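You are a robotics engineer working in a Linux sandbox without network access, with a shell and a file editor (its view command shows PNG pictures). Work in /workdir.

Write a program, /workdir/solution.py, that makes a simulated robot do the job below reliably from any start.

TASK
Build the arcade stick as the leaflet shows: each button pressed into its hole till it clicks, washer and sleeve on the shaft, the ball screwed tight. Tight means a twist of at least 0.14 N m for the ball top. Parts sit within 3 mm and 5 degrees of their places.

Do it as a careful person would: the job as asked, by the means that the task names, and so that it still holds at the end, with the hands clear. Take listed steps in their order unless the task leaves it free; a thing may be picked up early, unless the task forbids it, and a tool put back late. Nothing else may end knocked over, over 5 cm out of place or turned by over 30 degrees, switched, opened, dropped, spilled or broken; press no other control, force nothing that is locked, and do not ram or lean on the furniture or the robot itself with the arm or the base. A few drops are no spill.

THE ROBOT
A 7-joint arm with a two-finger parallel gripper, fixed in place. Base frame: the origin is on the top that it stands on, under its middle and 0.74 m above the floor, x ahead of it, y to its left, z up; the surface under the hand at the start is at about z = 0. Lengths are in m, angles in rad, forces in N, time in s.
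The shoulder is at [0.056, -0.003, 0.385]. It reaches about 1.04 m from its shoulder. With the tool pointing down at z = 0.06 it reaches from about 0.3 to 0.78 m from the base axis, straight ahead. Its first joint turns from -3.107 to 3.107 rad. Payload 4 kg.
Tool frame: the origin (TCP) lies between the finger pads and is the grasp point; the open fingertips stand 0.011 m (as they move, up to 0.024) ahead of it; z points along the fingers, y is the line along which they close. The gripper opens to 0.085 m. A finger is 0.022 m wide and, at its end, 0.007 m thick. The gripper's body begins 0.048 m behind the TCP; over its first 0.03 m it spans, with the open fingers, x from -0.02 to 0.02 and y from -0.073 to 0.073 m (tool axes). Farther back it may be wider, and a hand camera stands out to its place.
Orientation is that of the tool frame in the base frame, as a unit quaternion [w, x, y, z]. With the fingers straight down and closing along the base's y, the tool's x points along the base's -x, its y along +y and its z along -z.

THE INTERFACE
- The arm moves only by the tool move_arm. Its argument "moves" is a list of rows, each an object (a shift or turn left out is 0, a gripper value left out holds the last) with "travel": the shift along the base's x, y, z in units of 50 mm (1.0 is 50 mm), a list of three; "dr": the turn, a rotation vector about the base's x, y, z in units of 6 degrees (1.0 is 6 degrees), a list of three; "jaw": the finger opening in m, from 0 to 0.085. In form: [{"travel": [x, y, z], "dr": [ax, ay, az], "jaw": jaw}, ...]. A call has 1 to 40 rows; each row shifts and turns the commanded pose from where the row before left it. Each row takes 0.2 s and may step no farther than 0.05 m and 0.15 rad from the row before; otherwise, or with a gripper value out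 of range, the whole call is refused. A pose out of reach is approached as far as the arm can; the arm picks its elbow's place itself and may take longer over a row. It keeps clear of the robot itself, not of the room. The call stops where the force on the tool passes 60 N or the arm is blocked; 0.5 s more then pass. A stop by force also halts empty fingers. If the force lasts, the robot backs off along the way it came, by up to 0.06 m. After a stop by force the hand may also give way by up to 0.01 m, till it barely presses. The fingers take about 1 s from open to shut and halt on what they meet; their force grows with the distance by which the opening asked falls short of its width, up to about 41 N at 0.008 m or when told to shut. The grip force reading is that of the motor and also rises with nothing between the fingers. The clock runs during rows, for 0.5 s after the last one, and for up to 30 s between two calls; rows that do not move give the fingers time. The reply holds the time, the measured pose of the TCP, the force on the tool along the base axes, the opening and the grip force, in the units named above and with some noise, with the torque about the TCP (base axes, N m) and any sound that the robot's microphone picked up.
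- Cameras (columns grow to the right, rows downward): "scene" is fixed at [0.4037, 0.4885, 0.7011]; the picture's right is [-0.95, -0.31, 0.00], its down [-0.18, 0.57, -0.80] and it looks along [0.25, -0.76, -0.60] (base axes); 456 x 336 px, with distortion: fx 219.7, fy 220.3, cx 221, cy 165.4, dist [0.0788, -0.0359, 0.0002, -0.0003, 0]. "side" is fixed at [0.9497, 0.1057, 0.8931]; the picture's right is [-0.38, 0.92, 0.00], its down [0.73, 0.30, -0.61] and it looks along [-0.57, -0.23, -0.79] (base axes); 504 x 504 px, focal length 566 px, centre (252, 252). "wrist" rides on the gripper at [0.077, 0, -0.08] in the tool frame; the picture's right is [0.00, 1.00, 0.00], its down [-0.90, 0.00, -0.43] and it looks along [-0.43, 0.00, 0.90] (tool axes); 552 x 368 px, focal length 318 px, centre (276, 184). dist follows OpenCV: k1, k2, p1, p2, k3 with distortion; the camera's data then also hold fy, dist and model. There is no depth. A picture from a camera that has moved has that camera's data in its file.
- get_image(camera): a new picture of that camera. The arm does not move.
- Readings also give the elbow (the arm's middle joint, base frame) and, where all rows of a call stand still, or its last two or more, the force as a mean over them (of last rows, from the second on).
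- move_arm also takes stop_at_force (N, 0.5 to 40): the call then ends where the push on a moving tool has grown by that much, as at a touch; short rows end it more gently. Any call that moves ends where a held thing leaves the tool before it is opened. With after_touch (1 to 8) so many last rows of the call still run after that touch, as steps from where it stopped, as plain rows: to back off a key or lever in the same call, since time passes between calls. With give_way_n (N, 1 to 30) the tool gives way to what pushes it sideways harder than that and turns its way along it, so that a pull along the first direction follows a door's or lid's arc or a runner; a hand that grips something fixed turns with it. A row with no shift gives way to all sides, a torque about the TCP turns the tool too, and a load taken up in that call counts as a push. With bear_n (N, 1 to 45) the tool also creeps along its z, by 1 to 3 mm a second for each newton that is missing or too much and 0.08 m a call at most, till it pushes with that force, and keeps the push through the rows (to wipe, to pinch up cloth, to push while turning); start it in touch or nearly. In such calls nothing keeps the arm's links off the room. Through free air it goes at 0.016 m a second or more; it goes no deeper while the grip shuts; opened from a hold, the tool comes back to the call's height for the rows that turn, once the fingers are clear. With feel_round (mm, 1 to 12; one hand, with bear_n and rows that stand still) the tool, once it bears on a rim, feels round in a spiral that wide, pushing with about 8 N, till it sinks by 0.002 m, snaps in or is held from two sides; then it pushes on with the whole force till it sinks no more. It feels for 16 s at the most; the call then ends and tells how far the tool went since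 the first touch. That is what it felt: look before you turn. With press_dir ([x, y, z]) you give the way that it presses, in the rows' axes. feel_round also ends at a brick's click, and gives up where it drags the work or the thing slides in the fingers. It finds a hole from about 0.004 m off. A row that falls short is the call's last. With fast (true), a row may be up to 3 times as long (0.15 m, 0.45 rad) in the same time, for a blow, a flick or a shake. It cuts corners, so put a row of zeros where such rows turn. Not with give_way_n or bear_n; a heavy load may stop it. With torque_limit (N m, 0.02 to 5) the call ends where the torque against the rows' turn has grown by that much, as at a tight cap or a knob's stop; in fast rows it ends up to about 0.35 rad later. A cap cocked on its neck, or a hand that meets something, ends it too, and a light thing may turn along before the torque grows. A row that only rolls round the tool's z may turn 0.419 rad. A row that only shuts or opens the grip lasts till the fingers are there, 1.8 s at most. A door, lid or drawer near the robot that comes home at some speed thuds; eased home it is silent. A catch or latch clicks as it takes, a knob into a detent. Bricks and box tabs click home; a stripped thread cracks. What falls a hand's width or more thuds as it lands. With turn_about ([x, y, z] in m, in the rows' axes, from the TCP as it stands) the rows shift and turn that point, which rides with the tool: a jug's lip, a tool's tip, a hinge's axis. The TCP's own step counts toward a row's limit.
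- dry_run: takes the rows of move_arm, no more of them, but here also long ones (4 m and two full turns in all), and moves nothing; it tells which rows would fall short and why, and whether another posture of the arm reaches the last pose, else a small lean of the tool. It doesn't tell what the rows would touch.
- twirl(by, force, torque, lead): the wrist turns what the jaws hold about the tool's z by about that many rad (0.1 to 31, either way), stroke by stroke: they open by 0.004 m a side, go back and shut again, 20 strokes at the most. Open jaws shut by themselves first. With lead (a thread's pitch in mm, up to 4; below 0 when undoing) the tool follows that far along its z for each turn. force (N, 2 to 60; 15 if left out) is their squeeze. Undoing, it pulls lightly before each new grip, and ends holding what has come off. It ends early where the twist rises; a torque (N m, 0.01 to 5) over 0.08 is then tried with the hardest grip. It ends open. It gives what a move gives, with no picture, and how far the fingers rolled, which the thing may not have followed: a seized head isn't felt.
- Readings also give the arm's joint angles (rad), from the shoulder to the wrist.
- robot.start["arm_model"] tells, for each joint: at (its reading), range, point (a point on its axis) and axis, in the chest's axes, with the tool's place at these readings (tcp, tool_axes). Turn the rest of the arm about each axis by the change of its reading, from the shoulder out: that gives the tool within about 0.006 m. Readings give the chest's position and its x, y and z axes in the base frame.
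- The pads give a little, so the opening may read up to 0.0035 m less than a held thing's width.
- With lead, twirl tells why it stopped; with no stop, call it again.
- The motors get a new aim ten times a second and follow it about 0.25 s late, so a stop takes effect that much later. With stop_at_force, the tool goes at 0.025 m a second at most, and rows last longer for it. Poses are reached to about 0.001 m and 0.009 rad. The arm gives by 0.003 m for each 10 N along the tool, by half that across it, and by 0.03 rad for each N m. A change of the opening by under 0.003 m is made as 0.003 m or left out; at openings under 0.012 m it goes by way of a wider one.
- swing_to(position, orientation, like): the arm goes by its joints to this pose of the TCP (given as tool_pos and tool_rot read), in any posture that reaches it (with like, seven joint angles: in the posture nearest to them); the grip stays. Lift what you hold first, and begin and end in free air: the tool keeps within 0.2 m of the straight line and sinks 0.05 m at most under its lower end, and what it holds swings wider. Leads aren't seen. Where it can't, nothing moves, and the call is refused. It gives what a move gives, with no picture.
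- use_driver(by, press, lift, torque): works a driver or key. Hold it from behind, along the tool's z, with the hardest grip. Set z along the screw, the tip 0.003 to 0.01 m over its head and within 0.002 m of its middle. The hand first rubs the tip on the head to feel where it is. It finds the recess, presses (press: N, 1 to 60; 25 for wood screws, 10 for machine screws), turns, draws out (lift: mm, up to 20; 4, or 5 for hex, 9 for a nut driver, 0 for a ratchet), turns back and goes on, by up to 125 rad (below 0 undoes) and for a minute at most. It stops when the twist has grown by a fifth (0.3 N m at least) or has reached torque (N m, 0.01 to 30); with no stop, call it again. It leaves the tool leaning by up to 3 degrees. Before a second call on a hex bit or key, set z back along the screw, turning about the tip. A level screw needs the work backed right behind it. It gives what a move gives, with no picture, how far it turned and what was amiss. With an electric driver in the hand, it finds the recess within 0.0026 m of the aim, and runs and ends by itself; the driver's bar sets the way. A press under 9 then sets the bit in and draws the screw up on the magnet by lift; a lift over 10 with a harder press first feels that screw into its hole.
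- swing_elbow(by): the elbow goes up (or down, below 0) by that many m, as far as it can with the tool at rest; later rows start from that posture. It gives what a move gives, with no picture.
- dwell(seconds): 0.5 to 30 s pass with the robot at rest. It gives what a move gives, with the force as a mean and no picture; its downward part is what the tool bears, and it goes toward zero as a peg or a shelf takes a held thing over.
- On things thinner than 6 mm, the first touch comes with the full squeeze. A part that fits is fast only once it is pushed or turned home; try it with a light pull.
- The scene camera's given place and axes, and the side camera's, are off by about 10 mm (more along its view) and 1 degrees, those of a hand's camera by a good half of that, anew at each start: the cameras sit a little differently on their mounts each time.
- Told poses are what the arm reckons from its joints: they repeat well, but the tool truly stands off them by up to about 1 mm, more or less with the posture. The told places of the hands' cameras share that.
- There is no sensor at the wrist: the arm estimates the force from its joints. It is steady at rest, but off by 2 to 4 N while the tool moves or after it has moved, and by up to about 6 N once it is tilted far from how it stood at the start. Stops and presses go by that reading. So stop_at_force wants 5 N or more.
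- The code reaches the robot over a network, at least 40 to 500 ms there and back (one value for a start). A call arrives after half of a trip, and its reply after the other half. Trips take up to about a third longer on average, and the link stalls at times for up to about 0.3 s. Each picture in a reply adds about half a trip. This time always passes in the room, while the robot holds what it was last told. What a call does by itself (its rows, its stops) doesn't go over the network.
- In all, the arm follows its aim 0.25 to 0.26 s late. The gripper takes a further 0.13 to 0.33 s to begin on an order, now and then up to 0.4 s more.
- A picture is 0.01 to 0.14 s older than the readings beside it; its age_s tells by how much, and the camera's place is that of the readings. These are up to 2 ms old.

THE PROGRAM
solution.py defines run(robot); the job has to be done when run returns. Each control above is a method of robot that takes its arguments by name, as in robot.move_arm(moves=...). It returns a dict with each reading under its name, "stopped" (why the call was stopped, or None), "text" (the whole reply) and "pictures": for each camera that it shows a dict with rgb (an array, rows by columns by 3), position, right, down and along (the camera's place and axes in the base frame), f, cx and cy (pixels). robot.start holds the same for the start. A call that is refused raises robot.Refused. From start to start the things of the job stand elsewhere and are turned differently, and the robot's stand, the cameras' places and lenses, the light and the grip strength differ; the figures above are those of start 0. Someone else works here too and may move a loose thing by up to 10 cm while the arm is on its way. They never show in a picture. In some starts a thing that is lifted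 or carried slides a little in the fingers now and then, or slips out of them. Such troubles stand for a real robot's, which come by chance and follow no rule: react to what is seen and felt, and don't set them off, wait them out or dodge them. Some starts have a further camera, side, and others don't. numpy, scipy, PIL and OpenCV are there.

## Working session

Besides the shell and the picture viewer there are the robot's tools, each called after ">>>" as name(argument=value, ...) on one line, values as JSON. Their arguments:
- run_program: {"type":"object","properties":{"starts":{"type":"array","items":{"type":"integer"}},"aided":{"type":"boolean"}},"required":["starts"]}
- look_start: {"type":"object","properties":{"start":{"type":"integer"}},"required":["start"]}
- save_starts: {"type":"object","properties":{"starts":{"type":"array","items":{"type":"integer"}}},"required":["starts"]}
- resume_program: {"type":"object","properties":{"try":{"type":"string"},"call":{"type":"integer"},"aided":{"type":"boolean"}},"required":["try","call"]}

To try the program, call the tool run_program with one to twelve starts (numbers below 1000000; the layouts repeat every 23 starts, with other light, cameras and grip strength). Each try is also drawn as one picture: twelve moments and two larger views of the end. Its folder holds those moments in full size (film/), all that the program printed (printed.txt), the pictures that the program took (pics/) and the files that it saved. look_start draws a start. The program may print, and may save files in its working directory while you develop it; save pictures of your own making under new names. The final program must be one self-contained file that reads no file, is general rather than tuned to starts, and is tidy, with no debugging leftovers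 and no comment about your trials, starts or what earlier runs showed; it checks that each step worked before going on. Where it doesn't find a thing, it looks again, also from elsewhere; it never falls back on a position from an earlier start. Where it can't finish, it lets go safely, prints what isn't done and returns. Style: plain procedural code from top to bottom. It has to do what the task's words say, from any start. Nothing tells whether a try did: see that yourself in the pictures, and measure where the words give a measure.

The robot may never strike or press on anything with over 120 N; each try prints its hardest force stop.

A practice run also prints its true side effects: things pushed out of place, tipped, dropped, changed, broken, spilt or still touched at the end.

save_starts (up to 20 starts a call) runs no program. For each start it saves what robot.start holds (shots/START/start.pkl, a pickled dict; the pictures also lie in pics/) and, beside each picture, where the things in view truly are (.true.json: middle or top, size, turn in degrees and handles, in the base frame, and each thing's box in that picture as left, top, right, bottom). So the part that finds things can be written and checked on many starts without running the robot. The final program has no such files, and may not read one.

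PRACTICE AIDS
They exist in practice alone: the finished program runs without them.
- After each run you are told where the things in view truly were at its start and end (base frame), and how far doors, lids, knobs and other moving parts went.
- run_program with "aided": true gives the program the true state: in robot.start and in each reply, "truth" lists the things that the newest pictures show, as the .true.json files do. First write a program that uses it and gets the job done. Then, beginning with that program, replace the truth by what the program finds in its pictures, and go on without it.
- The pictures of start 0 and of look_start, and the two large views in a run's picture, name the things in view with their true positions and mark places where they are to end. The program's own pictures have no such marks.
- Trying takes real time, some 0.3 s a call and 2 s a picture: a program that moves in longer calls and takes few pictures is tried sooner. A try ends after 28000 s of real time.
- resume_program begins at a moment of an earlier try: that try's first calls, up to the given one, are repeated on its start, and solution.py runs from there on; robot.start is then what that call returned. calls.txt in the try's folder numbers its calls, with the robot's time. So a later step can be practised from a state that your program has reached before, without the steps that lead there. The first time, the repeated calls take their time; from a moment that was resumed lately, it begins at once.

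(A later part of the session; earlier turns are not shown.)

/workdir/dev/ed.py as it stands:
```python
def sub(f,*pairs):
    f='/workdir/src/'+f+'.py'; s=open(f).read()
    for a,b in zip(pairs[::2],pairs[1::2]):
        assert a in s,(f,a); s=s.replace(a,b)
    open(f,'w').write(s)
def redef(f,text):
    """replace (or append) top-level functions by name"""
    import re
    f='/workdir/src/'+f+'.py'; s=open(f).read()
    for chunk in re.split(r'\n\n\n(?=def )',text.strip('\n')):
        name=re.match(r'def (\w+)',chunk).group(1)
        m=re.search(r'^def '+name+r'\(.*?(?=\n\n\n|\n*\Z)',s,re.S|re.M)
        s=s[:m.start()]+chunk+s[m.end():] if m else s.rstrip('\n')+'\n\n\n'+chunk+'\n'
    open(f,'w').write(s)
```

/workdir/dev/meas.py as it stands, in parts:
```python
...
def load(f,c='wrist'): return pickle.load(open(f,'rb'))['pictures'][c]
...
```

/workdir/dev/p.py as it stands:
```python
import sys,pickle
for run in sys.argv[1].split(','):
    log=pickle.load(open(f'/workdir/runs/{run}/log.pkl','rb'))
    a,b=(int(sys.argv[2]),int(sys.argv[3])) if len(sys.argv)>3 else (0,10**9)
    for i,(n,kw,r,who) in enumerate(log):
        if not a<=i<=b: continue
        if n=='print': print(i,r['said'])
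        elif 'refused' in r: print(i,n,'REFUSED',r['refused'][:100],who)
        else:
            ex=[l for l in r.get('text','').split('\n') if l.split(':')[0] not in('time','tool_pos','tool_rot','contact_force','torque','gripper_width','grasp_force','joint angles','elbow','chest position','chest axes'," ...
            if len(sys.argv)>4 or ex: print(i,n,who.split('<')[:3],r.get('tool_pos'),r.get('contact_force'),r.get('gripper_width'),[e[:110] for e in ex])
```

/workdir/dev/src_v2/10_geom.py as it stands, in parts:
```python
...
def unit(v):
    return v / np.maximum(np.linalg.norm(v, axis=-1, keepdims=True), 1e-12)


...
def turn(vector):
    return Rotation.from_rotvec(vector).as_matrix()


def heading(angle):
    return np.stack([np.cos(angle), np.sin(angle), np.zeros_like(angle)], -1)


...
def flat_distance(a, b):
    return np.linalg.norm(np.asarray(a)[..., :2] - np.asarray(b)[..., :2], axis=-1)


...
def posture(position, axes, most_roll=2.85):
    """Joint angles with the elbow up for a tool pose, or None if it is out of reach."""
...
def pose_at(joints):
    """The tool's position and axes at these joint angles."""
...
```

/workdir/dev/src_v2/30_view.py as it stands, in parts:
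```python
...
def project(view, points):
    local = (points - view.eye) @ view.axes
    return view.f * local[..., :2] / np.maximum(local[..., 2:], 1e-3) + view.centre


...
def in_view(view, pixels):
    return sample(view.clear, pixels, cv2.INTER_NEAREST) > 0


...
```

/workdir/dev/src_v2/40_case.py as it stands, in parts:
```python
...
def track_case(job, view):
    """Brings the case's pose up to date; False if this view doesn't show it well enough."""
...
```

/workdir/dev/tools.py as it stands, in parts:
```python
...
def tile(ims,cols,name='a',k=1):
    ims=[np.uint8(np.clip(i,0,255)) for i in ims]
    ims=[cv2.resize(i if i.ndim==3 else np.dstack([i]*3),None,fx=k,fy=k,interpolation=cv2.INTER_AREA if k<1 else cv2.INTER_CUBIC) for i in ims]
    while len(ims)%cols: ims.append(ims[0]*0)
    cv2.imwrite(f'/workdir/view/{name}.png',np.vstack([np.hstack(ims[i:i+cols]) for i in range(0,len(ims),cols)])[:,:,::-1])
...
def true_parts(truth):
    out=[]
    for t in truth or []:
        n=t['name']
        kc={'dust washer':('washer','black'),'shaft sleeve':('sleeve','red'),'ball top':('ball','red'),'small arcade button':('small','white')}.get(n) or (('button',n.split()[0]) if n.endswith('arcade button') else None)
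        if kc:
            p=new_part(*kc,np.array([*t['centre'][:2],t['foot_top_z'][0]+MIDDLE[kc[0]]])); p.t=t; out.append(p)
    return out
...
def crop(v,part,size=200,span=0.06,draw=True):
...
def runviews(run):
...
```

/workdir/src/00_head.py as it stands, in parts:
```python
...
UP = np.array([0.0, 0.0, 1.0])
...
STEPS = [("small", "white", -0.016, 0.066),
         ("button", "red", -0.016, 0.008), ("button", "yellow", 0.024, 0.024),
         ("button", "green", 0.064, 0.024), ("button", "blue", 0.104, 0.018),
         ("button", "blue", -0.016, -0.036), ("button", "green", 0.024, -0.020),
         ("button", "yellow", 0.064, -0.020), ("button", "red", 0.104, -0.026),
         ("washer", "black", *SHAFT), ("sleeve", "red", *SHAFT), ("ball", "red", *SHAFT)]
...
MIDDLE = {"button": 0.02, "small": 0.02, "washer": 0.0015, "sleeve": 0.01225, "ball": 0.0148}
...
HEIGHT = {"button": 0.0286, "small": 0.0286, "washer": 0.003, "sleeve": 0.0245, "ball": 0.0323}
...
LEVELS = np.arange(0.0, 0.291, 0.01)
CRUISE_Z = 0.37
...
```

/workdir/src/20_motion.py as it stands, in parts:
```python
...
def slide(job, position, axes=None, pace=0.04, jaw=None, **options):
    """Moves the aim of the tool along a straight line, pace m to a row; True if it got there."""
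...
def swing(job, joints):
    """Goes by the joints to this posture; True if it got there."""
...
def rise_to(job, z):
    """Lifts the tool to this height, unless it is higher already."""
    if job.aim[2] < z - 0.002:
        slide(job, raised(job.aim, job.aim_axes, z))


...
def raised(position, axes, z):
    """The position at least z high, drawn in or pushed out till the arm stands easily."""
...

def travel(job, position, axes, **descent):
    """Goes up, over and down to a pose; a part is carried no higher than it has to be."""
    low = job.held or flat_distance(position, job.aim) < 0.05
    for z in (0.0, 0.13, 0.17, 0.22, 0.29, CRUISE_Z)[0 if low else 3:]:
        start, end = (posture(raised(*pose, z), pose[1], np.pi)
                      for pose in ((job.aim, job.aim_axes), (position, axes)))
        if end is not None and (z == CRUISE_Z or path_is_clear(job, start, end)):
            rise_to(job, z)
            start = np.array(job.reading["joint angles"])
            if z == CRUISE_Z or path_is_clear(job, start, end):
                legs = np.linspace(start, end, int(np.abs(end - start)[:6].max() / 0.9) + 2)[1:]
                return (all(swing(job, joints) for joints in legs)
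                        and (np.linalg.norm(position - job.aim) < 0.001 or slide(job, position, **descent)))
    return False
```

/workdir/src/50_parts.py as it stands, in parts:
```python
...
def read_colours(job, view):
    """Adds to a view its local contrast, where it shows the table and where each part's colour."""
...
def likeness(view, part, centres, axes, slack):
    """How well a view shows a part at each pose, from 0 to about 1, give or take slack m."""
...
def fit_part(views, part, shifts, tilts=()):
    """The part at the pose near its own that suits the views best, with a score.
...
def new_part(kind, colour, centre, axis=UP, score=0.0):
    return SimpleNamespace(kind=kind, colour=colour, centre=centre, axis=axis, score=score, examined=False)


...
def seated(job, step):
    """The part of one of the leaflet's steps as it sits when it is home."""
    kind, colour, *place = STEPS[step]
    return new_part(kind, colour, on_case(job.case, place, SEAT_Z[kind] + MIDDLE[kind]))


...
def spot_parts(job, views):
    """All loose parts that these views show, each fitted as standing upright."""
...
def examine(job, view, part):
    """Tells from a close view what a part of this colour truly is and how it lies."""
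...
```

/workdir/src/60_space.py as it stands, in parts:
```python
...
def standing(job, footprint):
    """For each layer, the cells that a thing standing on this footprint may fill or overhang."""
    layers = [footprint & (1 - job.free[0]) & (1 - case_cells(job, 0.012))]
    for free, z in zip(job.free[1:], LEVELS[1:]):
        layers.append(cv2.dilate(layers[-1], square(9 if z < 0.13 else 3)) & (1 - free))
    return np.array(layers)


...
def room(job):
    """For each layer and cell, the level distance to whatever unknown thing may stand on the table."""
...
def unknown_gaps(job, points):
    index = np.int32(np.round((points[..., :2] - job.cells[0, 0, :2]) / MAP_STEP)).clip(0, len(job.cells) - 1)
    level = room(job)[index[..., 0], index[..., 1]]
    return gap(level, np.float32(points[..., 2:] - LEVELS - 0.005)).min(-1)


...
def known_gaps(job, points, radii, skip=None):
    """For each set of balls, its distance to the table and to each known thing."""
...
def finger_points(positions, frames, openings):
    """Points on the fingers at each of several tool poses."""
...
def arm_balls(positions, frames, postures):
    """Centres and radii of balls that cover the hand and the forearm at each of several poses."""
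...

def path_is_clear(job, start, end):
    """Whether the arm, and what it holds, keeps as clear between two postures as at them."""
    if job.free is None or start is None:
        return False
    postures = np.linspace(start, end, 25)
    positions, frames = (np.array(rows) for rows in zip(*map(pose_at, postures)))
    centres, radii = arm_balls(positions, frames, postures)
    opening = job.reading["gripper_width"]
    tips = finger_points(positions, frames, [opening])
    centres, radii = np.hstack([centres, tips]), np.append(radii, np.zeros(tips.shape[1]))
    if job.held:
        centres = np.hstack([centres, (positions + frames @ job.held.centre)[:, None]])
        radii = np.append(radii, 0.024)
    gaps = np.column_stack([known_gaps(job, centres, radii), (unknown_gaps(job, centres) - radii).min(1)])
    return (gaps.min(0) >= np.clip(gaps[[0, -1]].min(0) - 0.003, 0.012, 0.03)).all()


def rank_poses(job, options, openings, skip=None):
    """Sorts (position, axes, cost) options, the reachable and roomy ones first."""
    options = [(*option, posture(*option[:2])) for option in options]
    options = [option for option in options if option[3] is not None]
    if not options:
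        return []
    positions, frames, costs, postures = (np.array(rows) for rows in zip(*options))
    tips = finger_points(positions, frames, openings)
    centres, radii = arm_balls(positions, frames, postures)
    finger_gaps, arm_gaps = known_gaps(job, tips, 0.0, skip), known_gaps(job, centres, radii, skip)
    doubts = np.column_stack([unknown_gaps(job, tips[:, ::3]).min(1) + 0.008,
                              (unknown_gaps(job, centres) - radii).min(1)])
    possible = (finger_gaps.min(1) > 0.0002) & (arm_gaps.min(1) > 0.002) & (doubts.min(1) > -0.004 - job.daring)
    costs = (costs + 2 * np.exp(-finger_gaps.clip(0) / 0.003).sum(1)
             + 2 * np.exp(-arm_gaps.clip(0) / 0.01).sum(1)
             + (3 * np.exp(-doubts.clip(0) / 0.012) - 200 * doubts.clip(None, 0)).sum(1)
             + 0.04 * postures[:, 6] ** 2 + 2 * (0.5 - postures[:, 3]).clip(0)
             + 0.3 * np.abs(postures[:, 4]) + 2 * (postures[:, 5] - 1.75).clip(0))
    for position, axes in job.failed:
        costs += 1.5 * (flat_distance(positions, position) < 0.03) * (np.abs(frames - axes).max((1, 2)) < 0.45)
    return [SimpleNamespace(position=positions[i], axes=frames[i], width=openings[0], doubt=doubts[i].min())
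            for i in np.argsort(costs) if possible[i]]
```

View /workdir/view/a.png

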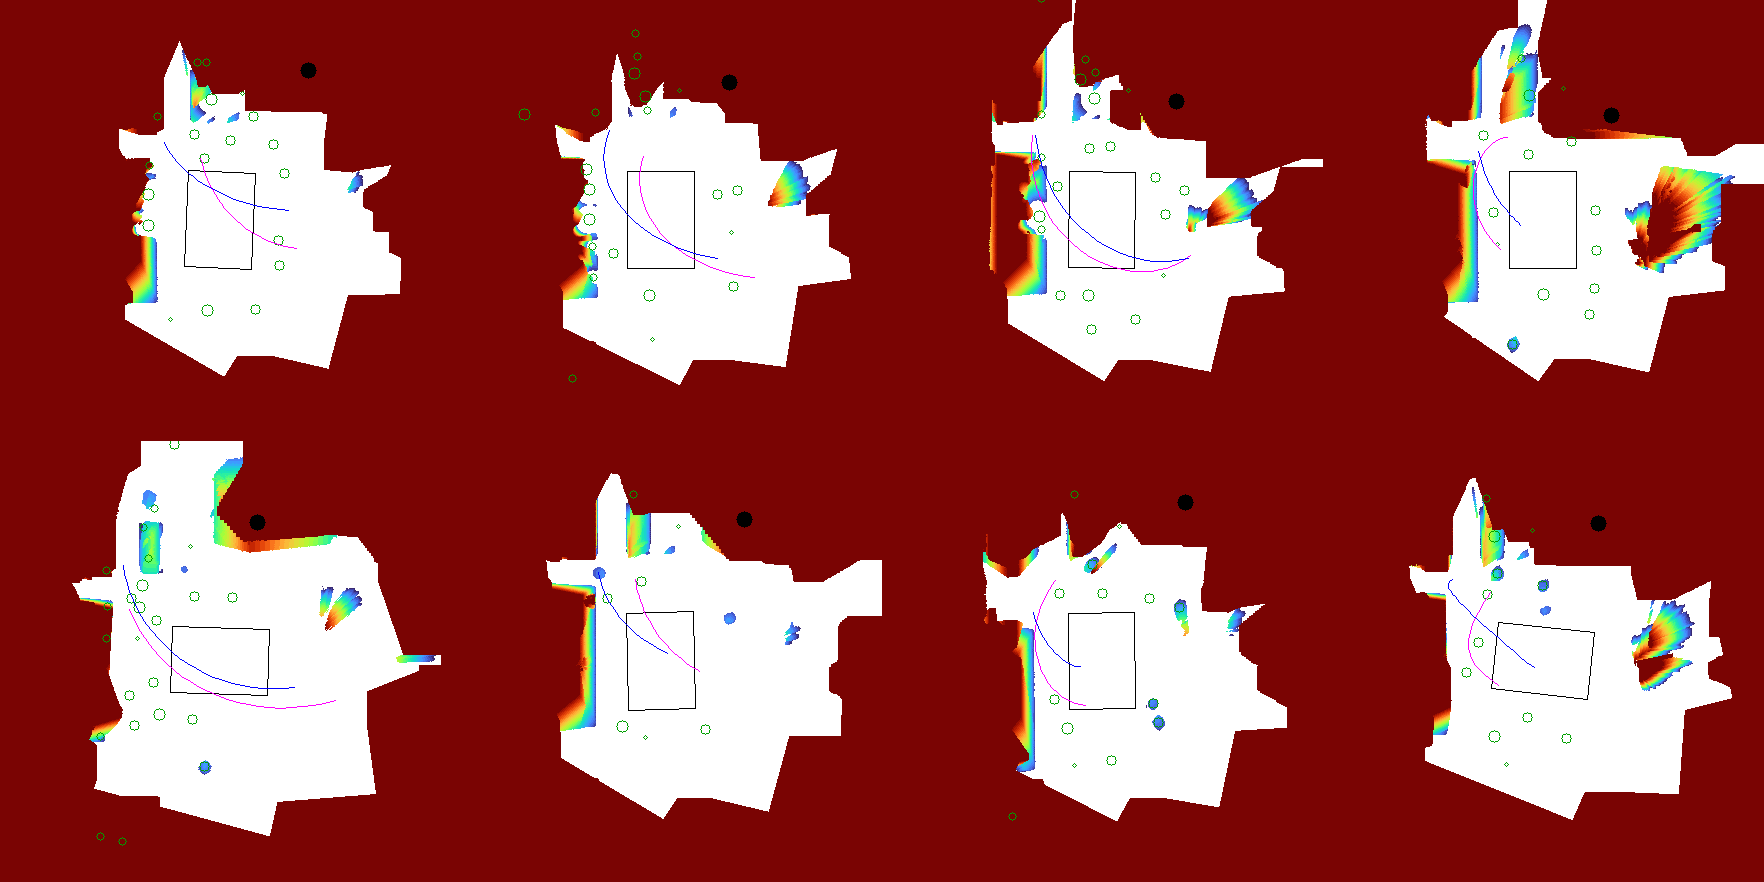

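```bash
cd /workdir && rm -rf dev/src_v3 && cp -r src dev/src_v3 && cd dev && python - <<'E'
from ed import *
redef('20_motion','''def travel(job, position, axes, **descent):
    """Goes up, over and down to a pose; a part is carried no higher than it has to be."""
    low = job.held or flat_distance(position, job.aim) < 0.05
    for z in (0.0, 0.13, 0.17, 0.22, 0.29, CRUISE_Z)[0 if low else 3:]:
        start, end = (posture(raised(*pose, z), pose[1], np.pi)
                      for pose in ((job.aim, job.aim_axes), (position, axes)))
        if end is None or (z < CRUISE_Z and not clear_way(job, start, end)):
            continue
        rise_to(job, z)
        start = np.array(job.reading["joint angles"])
        way = clear_way(job, start, end) if z < CRUISE_Z else [start, end]
        if way:
            legs = [joints for a, b in zip(way, way[1:])
                    for joints in np.linspace(a, b, int(np.abs(b - a)[:6].max() / 0.9) + 2)[1:]]
            if not all(swing(job, joints) for joints in legs):
                return False
            return np.linalg.norm(position - job.aim) < 0.001 or slide(job, position, **descent)
    return False
''')
redef('60_space','''def path_is_clear(job, start, end):
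    """Whether the arm, and what it holds, keeps as clear between two postures as at them.

    A part may be drawn out of a tight place as long as nothing gets nearer.
    """
    postures = np.linspace(start, end, 25)
    positions, frames = (np.array(rows) for rows in zip(*map(pose_at, postures)))
    centres, radii = arm_balls(positions, frames, postures)
    tips = finger_points(positions, frames, [job.reading["gripper_width"]])
    centres, radii = np.hstack([centres, tips]), np.append(radii, np.zeros(tips.shape[1]))
    if job.held:
        centres = np.hstack([centres, (positions + frames @ job.held.centre)[:, None]])
        radii = np.append(radii, 0.024)
    known, unknown = known_gaps(job, centres, radii), unknown_gaps(job, centres) - radii
    needed = [np.clip(gaps[[0, -1]].min(0) - 0.003, 0.012, 0.03) for gaps in (known, unknown)]
    so_far = np.maximum.accumulate(unknown) - 0.003 if job.held else np.inf
    return (known >= needed[0]).all() and (unknown >= np.minimum(needed[1].min(), so_far)).all()


def clear_way(job, start, end):
    """The postures along a clear way from one to another, or None; a part may first be taken aside."""
    if job.free is None or start is None:
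        return None
    if path_is_clear(job, start, end):
        return [start, end]
    position, axes = pose_at(start)
    step = 0.09 * unit((pose_at(end)[0] - position) * [1, 1, 0])
    for angle in (0, 0.4, -0.4, 0.8, -0.8, 1.2, -1.2) if job.held else ():
        aside = posture(position + turn(UP * angle) @ step, axes, np.pi)
        if aside is not None and path_is_clear(job, start, aside) and path_is_clear(job, aside, end):
            return [start, aside, end]
    return None
''')
s=open('/workdir/src/60_space.py').read()
i=s.index('def clear_way'); cw=s[i:].rstrip('\n'); s=s[:i].rstrip('\n')+'\n'
s=s.replace('def rank_poses',cw+'\n\n\ndef rank_poses'); open('/workdir/src/60_space.py','w').write(s)
E
cat > t7.py <<'E'
import sys; sys.path.insert(0,'/workdir/dev')
from tools import *
for f in sorted(glob.glob('/workdir/dev/snap_*.pkl')):
  for run,i,job,position,axes,zz in pickle.load(open(f,'rb')):
    job.free=np.unpackbits(job.free,-1)[...,:len(job.cells)]
    job.heights=(standing(job,1)*LEVELS[:,None,None]).max(0); room(job); t=time.time()
    for z in (0.0,0.13,0.17,0.22,0.29):
        start,end=(posture(raised(*pose,z),pose[1],np.pi) for pose in ((job.aim,job.aim_axes),(position,axes)))
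        w=clear_way(job,start,end) if end is not None else None
        if w: break
    print(run,i,zz,'->',z,w and (len(w),np.abs(w[1]-w[0]).max().round(2)),round(time.time()-t,2))
E
python t7.py; python p.py 018_start21 40 50 all | cut -c1-200
```

```text
017_start11 43 0.37 -> 0.13 (2, np.float64(1.03)) 0.07
017_start15 198 0.37 -> 0.17 (2, np.float64(1.11)) 0.16
017_start17 49 0.37 -> 0.29 (3, np.float64(0.34)) 0.11
017_start17 75 0.22 -> 0.17 (2, np.float64(1.05)) 0.12
018_start0 70 0.37 -> 0.13 (3, np.float64(0.24)) 0.06
018_start18 197 0.37 -> 0.17 (3, np.float64(0.18)) 0.11
018_start19 274 0.37 -> 0.22 (3, np.float64(0.33)) 0.14
018_start19 357 0.22 -> 0.13 (3, np.float64(0.25)) 0.07
018_start21 43 0.29 -> 0.17 (3, np.float64(0.37)) 0.1
018_start21 44 0.29 -> 0.0 (3, np.float64(0.29)) 0.01
018_start21 44 0.29 -> 0.0 (3, np.float64(0.29)) 0.01
018_start8 118 0.37 -> 0.17 (3, np.float64(0.24)) 0.09
40 move_arm ['slide', 'pick_up', 'bring_to_place'] [0.3853, -0.4524, 0.0722] [1.5, 2.4, 0.4] 0.0387 []
41 move_arm ['slide', 'lower', 'pick_up'] [0.3855, -0.4523, 0.0374] [1.7, 1.6, 1.6] 0.0387 []
42 move_arm ['set_jaw', 'pick_up', 'bring_to_place'] [0.3855, -0.4524, 0.0375] [1.9, 1.6, 2.0] 0.0273 []
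43 move_arm ['slide', 'pick_up', 'bring_to_place'] [0.3857, -0.4522, 0.0876] [0.5, 2.0, 0.2] 0.0273 []
44 move_arm ['slide', 'rise_to', 'travel'] [0.3853, -0.452, 0.2903] [0.8, 2.0, -2.0] 0.0273 []
45 swing_to ['swing', '', 'genexpr>'] [0.4969, -0.3934, 0.2726] [-0.2, 0.0, 0.4] 0.0273 []
46 swing_to ['swing', '', 'genexpr>'] [0.5566, -0.3136, 0.2903] [-0.6, 1.7, 2.1] 0.0273 []
47 move_arm ['slide', 'travel', 'first_reachable'] [0.5563, -0.3137, 0.1637] [-0.5, 0.8, 2.2] 0.0273 []
48 get_image ['look', 'line_up', 'bring_to_place'] None None None []
49 hold [ 2.3  0.  18. ] ([1.7, -0.2, 18.0], -0.4, 0.68) ([2.7, -0.2, 16.7], -0.4, 0.71)
50 case [ 0.5353 -0.2484 -3.1299  0.0567] shift [  1.    1.  -60.5]
```

```bash
cd /workdir && python dev/p.py 020_start2 760 1100 | cut -c1-200 | head -50; cat > dev/t5.py <<'E'
import sys; sys.path.insert(0,'/workdir/dev')
from tools import *
ims=[]
log,get=runviews('020_start2')
for i in range(766,len(log)):
    if log[i][0]!='get_image': continue
    T=[p for p in true_parts(log[i][2].get('truth')) if p.kind=='washer']
    if not T: continue
    v=get(i); p=T[0]; v.job.done=9; v.job.fallen='black'
    if not in_view(v,project(v,p.centre[None]))[0]: continue
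    S=[q for q in spot_parts(v.job,[v]) if q.colour=='black']
    print(i,v.who[:40],p.centre,p.t['tilt'],likeness(v,p,p.centre[None],UP[None],0.001).round(2),[(q.centre.round(3).tolist(),round(float(q.score),2)) for q in S]); ims.append(v.raw)
    if len(ims)==6: break
tile(ims,3)
E
python dev/t5.py
```

```text
760 move_arm ['call', 'swing', ''] [0.6771, -0.296, 0.1703] [1.1, -1.0, -1.8] 0.0437 ['heard: thud']
762 NOTE harness drop [0.7098, -0.3271, 0.1699]
766 LOST washer 0.0
767 NOTE no placing 93
792 grasp [-0.46  1.26 -0.02  0.62  0.02  1.26  0.34] lean 0.0 doubt 0.015 0.04
794 seen black washer [ 0.6962 -0.3063  0.0155] [0. 0. 1.] 0.96
799 grasp [-0.36  1.28  0.05  0.6   0.22  1.11 -1.06] lean 0.3 doubt 0.011 0.04
801 seen black washer [ 0.7428 -0.3508  0.0155] [0. 0. 1.] 0.6
1066 Not done: black washer, red sleeve, red ball
770 look<search<bring_to_place<slip_on_shaft [ 0.694  -0.307   0.0015] 0 [0.6] [([0.692, -0.308, 0.002], 0.83), ([0.63, -0.257, 0.072], 0.56)]
773 look<overlook<search<bring_to_place [ 0.694  -0.307   0.0015] 0 [0.69] [([0.691, -0.308, 0.002], 0.8), ([0.514, -0.336, 0.058], 0.55)]
776 look<overlook<views_round<search [ 0.694  -0.307   0.0015] 0 [0.51] []
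778 look<overlook<views_round<search [ 0.694  -0.307   0.0015] 0 [0.92] [([0.692, -0.306, 0.002], 1.04)]
780 look<overlook<views_round<search [ 0.694  -0.307   0.0015] 0 [0.75] [([0.69, -0.306, 0.002], 1.01)]
786 look<overlook<views_round<search [ 0.694  -0.307   0.0015] 0 [0.22] [([0.4, -0.484, 0.016], 0.85), ([0.143, -0.292, 0.002], 0.73), ([0.182, -0.336, 0.002], 0.56), ([0.076, -0.336, 0.002], 0.54)]
```

View /workdir/view/a.png

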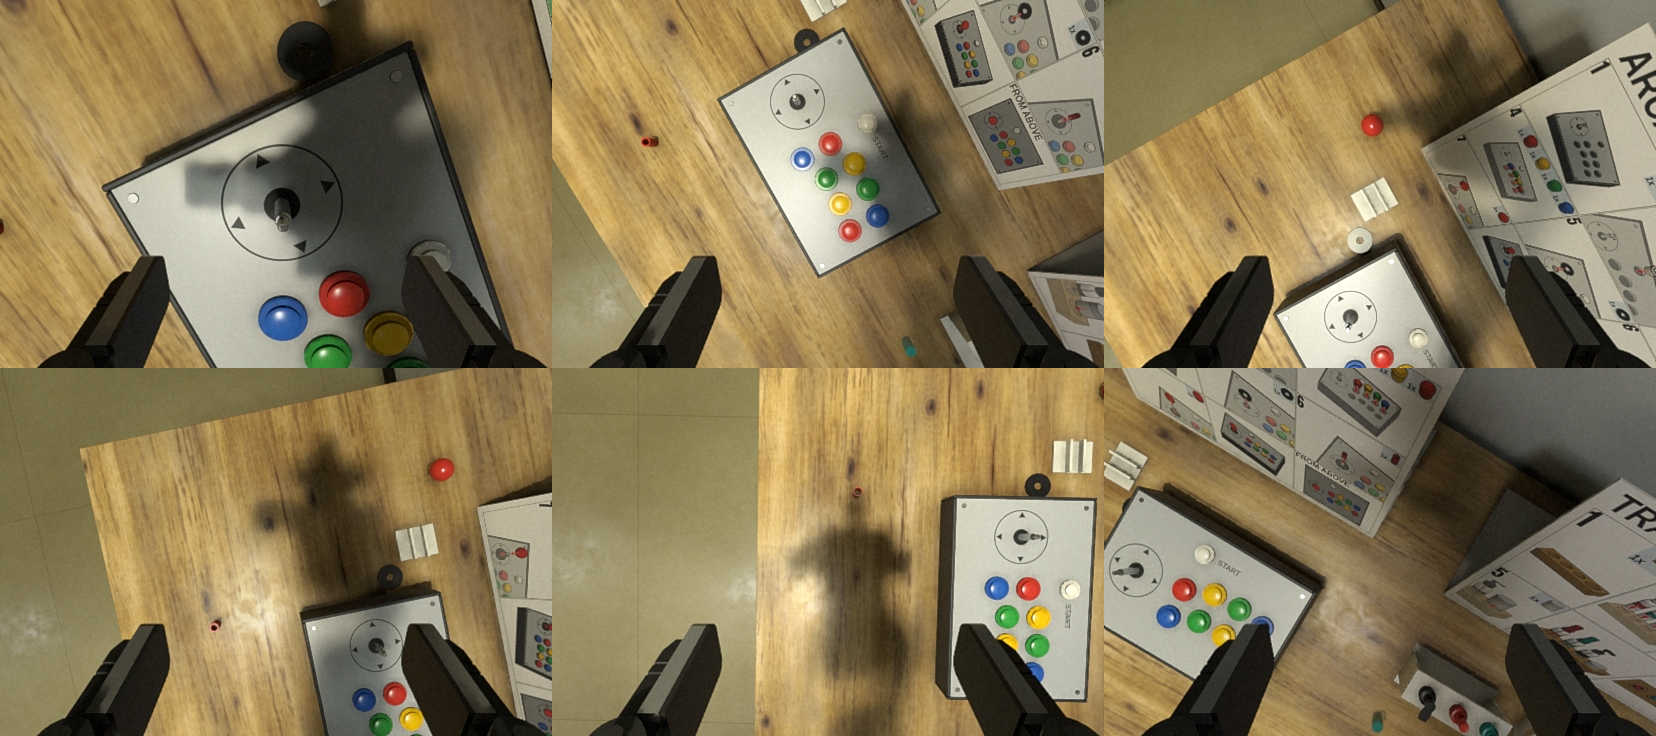

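```bash
cd /workdir && cat dev/t4.py; ls -la dev/*.pkl | grep -v cal_; grep -l "close.pkl" dev/*.py; du -sh runs; df -h /workdir | tail -1
```

```text
from tools import *
import collections
S=collections.defaultdict(list)
for n,v in enumerate(closeviews()):
    if n%2!=int(sys.argv[1]): continue
    p=v.part; v.job.done={'small':0,'button':1,'ball':1,'sleeve':1,'washer':9}[p.kind]
    c=np.array(p.t['centre']); 
    f=examine(v.job,v,new_part(p.kind,p.colour,c+[0.002,-0.001,0]))
    S[p.kind].append(f.score)
    tilt=np.degrees(np.arccos(f.axis[2]))
    if f.kind!=p.kind or flat_distance(f.centre,c)>(0.003 if p.t['tilt']<5 else 0.008) or f.score<0.72 or (p.kind!='ball' and abs(tilt-p.t['tilt'])>8): print(v.run,v.i,p.kind,round(p.t['tilt']),'->',f.kind,round(tilt),(f.centre-c)*1000,round(f.score,2))
for k in S: print(k,np.percentile(S[k],[0,5,50]).round(2))
-rw-r--r-- 1 agent agent 355133137 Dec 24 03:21 dev/close.pkl
-rw-r--r-- 1 agent agent 228813426 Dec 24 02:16 dev/line.pkl
-rw-r--r-- 1 agent agent 804779886 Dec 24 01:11 dev/set.pkl
-rw-r--r-- 1 agent agent   5416808 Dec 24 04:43 dev/snap_017_start11.pkl
-rw-r--r-- 1 agent agent   5418315 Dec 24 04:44 dev/snap_017_start15.pkl
-rw-r--r-- 1 agent agent  10834540 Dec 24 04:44 dev/snap_017_start17.pkl
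-rw-r--r-- 1 agent agent   6973013 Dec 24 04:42 dev/snap_018_start0.pkl
-rw-r--r-- 1 agent agent   6979614 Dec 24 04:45 dev/snap_018_start18.pkl
-rw-r--r-- 1 agent agent  13945768 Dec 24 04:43 dev/snap_018_start19.pkl
-rw-r--r-- 1 agent agent  20914994 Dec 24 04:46 dev/snap_018_start21.pkl
-rw-r--r-- 1 agent agent   6972298 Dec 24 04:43 dev/snap_018_start8.pkl
dev/mkclose.py
dev/tools.py
2.8G	runs
/dev/vda        252G  5.6G   76G   7% /
```

```bash
cd /workdir/dev && cat mkclose.py; cat > mkfall.py <<'E'
from tools import *
out=[]
for d in sorted(glob.glob('/workdir/runs/0[12]*')):
    run=d.split('/')[-1]
    if run<'013' or not os.path.exists(d+'/log.pkl'): continue
    raw=pickle.load(open(d+'/log.pkl','rb')); want=[]; done=0; seen=[]
    for i,(n,kw,r,who) in enumerate(raw):
        if n=='print' and r['said'].startswith('STEP'): done=int(r['said'].split()[1])
        if 'tool_pos' in r: pos=np.array(r['tool_pos'])
        if n=='get_image' and 'look_closely' in who:
            P=[p for p in true_parts(r.get('truth')) if flat_distance(p.centre,pos)<0.03 and p.colour==STEPS[done][1]]
            if not P: continue
            p=P[0]
            if p.t['tilt']>5 or p.t['centre'][2]>0.045 or (p.kind=='washer' and p.t['centre'][2]<0.01):
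                key=(p.kind,)+tuple(np.round(p.centre,2))
                if seen.count(key)<4: seen.append(key); want.append((i,done,p))
    del raw
    if not want: continue
    log,get=runviews(run)
    for i,done,p in want:
        v=get(i); v.job.robot=None; v.job.reading={k:x for k,x in v.job.reading.items() if k!='pictures'}; v.job.done=done; v.part=p; v.run=run
        track_case(v.job,v)
        del v.rgb,v.relief,v.tint; out.append(v)
    print(run,[(i,p.kind,p.t['tilt']) for i,_,p in want],flush=True)
pickle.dump(out,open('fall.pkl','wb'))
E
python mkfall.py
```

```text
# dataset of close looks
from tools import *
out=[]
for d in sorted(glob.glob('/workdir/runs/01[34567]_*')):
    run=d.split('/')[-1]; log,get=runviews(run); done=0
    for i,l in enumerate(log):
        if l[0]=='get_image' and ('look_closely' in l[3] or 'approach' in l[3].split('<')[1]):
            v=get(i); pos=tool_pose(v.job)[0]; P=true_parts(v.truth)
            if not P: continue
            p=min(P,key=lambda p:flat_distance(p.centre,pos))
            if flat_distance(p.centre,pos)>0.03 or p.colour not in('red','white','black'): continue
            v.part=p; v.run=run; v.job.robot=None; v.job.reading={k:x for k,x in v.job.reading.items() if k not in('pictures','truth')}; v.job.offsets=None
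            for k in ('rgb','relief','table','tint','truth'): delattr(v,k)
            out.append(v)
pickle.dump(out,open('close.pkl','wb')); import collections; print(collections.Counter((v.part.kind,round(v.part.t['tilt']/10)) for v in out))Traceback (most recent call last):
  File "/workdir/dev/mkfall.py", line 8, in <module>
    if n=='print' and r['said'].startswith('STEP'): done=int(r['said'].split()[1])
                                                         ~~~^^^^^^^^^^^^^^^^^^^^^^
ValueError: invalid literal for int() with base 10: 'white'
```

```bash
cd /workdir/dev && sed -i "s/run<'013'/run<'015'/" mkfall.py && python mkfall.py; cat > t8.py <<'E'
from tools import *
ims=[]
for v in pickle.load(open('/workdir/dev/fall.pkl','rb')):
    v.rgb=cv2.GaussianBlur(np.float32(v.raw),(0,0),0.7); read_colours(v.job,v)
    p=v.part; c=np.array(p.t['centre']); v.job.fallen=p.colour; t=time.time()
    f=examine(v.job,v,new_part(p.kind,p.colour,c+[0.002,-0.001,0]))
    tilt=np.degrees(np.arccos(f.axis[2])); mid=f.centre+(HEIGHT[f.kind]/2-MIDDLE[f.kind])*f.axis
    print(v.run,v.i,p.colour,p.kind,round(p.t['tilt']),'z',c[2],'->',f.kind,round(tilt),((mid-c)*1000).round(1),round(f.score,2),'%.1fs'%(time.time()-t),'BAD' if f.kind!=p.kind or (p.kind!='ball' and abs(tilt-p.t['tilt'])>12) or np.linalg.norm(mid-c)>.008 else '')
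    ims.append(crop(v,f,160))
tile(ims,10)
E
python t8.py
```

```text
Traceback (most recent call last):
  File "/workdir/dev/mkfall.py", line 8, in <module>
    if n=='print' and r['said'].startswith('STEP'): done=int(r['said'].split()[1])
                                                         ~~~^^^^^^^^^^^^^^^^^^^^^^
ValueError: invalid literal for int() with base 10: 'white'
Traceback (most recent call last):
  File "/workdir/dev/t8.py", line 3, in <module>
    for v in pickle.load(open('/workdir/dev/fall.pkl','rb')):
                         ~~~~^^^^^^^^^^^^^^^^^^^^^^^^^^^^^^
FileNotFoundError: [Errno 2] No such file or directory: '/workdir/dev/fall.pkl'
```

```bash
cd /workdir/dev && sed -i "s/done=int(r\['said'\].split()\[1\])/done=int(r['said'].split()[1]) if r['said'].split()[1].isdigit() else min(done+1,11)/; s/done=0; seen/done=-1; seen/; s/run<'015'/run<'013'/" mkfall.py && python mkfall.py && python t8.py
```

```text
015_start11 [(570, 'sleeve', 0), (575, 'button', 0), (599, 'sleeve', 0), (631, 'sleeve', 0), (636, 'sleeve', 0), (641, 'button', 0)]
015_start17 [(284, 'button', 83), (309, 'button', 83), (334, 'button', 83), (358, 'button', 83)]
015_start9 [(302, 'button', 83), (305, 'button', 83), (459, 'button', 118), (492, 'button', 118), (525, 'button', 118), (528, 'button', 118)]
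016_start1 [(88, 'ball', 100), (91, 'ball', 100)]
020_start1 [(381, 'button', 138), (443, 'button', 138), (508, 'button', 138), (556, 'button', 139)]
020_start2 [(272, 'button', 83), (276, 'button', 83), (280, 'button', 83), (283, 'button', 83), (310, 'button', 83), (314, 'button', 83), (318, 'button', 83), (322, 'button', 83), (793, 'washer', 0)]
020_start20 [(432, 'button', 10), (435, 'button', 10)]
015_start11 570 red sleeve 0 z 0.071 -> ball 0 [-10.3   2.8   1.2] 0.52 0.0s BAD
015_start11 575 red button 0 z 0.051 -> ball 0 [10.  -5.3 21.2] 0.41 0.0s BAD
015_start11 599 red sleeve 0 z 0.071 -> ball 0 [ 0.4 -0.7 30.2] 0.78 0.0s BAD
015_start11 631 red sleeve 0 z 0.071 -> ball 0 [-3.1 22.8  1.2] 0.62 0.0s BAD
015_start11 636 red sleeve 0 z 0.071 -> ball 0 [ 0.4 -1.  30.2] 0.81 0.0s BAD
015_start11 641 red button 0 z 0.051 -> ball 0 [ 8.8 -7.4 21.1] 0.4 0.0s BAD
015_start17 284 blue button 83 z 0.016 -> button 85 [-0.1  0.3 -0. ] 0.85 1.4s 
015_start17 309 blue button 83 z 0.016 -> button 84 [-0.2 -0.  -0.1] 0.75 1.7s 
015_start17 334 blue button 83 z 0.016 -> button 85 [-0.2  0.3 -0. ] 0.77 1.6s 
015_start17 358 blue button 83 z 0.016 -> button 84 [ 0.4  0.7 -0.1] 0.81 1.3s 
015_start9 302 green button 83 z 0.016 -> button 84 [-1.3 -0.5 -0.1] 0.89 1.3s 
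015_start9 305 green button 83 z 0.016 -> button 84 [-0.6 -1.  -0.1] 0.88 1.3s 
015_start9 459 red button 118 z 0.019 -> button 115 [ 0.1 -0.6 -0. ] 0.72 1.7s 
015_start9 492 red button 118 z 0.019 -> button 116 [ 0.2 -0.5 -0. ] 0.73 1.7s 
015_start9 525 red button 118 z 0.019 -> button 116 [ 0.3 -0.4 -0. ] 0.87 1.5s 
015_start9 528 red button 118 z 0.019 -> button 116 [ 0.1 -0.6 -0. ] 0.67 1.8s 
016_start1 88 red ball 100 z 0.016 -> ball 0 [ 0.2 -1.6  0.2] 0.91 0.1s 
016_start1 91 red ball 100 z 0.016 -> ball 0 [ 0.9 -2.4  0.2] 0.81 1.5s 
020_start1 381 red button 138 z 0.061 -> ball 0 [ 2.5 -0.4 11.2] 0.79 1.6s BAD
020_start1 443 red button 138 z 0.061 -> ball 0 [ 1.7  1.8 11.2] 0.79 1.6s BAD
020_start1 508 red button 138 z 0.061 -> button 0 [-1.6  2.9 -9.7] 0.77 0.2s BAD
020_start1 556 red button 139 z 0.061 -> button 27 [-0.6  1.7  6.1] 0.85 1.9s BAD
020_start2 272 blue button 83 z 0.016 -> button 83 [-0.3 -0.8 -0.1] 0.73 1.6s 
020_start2 276 blue button 83 z 0.016 -> button 83 [-0.5 -1.4 -0.2] 0.77 1.6s 
020_start2 280 blue button 83 z 0.016 -> button 84 [-0.2 -0.8 -0.1] 0.76 1.6s 
020_start2 283 blue button 83 z 0.016 -> button 87 [ -9.5   3.5 -15. ] 0.78 1.6s BAD
020_start2 310 blue button 83 z 0.016 -> button 83 [-2.3 -1.8 -0.2] 0.7 1.7s 
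020_start2 314 blue button 83 z 0.016 -> button 83 [-1.5 -1.4 -0.2] 0.75 1.7s 
020_start2 318 blue button 83 z 0.016 -> button 83 [-1.3 -1.1 -0.2] 0.93 0.6s 
020_start2 322 blue button 83 z 0.016 -> button 83 [-2.1 -1.8 -0.2] 0.7 1.7s 
020_start2 793 black washer 0 z 0.002 -> washer 0 [ 2.2  0.6 13.5] 0.96 0.0s BAD
020_start20 432 yellow button 10 z 0.072 -> button 0 [-0.5 -1.  -1.7] 0.79 1.4s 
020_start20 435 yellow button 10 z 0.072 -> button 0 [-1.1 -1.  -1.7] 0.7 1.7s 
```

```bash
cd /workdir/dev && cat > t9.py <<'E'
from tools import *
ims=[]
for run,idx,step,col in [('020_start1',[381,443,508,556,560],8,'red'),('020_start20',[407,410,432,435],2,'yellow')]:
    log,get=runviews(run); V=[get(i) for i in idx if log[i][0]=='get_image']
    job=V[0].job; job.done=step; track_case(job,V[-1]); s=seated(job,step)
    F=[]
    for w in heading(np.arange(6)*np.pi/3):
        a=unit(w-UP); c=unit(np.cross(a,UP))
        F.append(fit_part(V,new_part('button',col,s.centre+0.002*UP,a),0.002*np.eye(3),[0.3*c,0.2*np.cross(c,a)]))
    f=max(F,key=lambda f:f.score); print(run,len(V),(f.centre-s.centre)*1000,f.axis,np.degrees(np.arccos(f.axis[2])),f.score,[likeness(v,f,f.centre[None],f.axis[None],0).round(2) for v in V])
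    ims+=[crop(v,f,250) for v in V]
tile(ims,5)
E
python t9.py
```

```text
020_start1 5 [-0.9338  1.4653  0.6997] [-0.0318  0.6626 -0.7483] 138.4408767124192 0.90572226 [array([0.92], dtype=float32), array([0.93], dtype=float32), array([0.91], dtype=float32), array([0.93], dtype=float32), array([0.83], dtype=float32)]
020_start20 2 [-2.2276 -3.9933 -0.6856] [-0.2674 -0.4547 -0.8496] 148.1662708934683 0.9337194 [array([0.95], dtype=float32), array([0.92], dtype=float32)]
```

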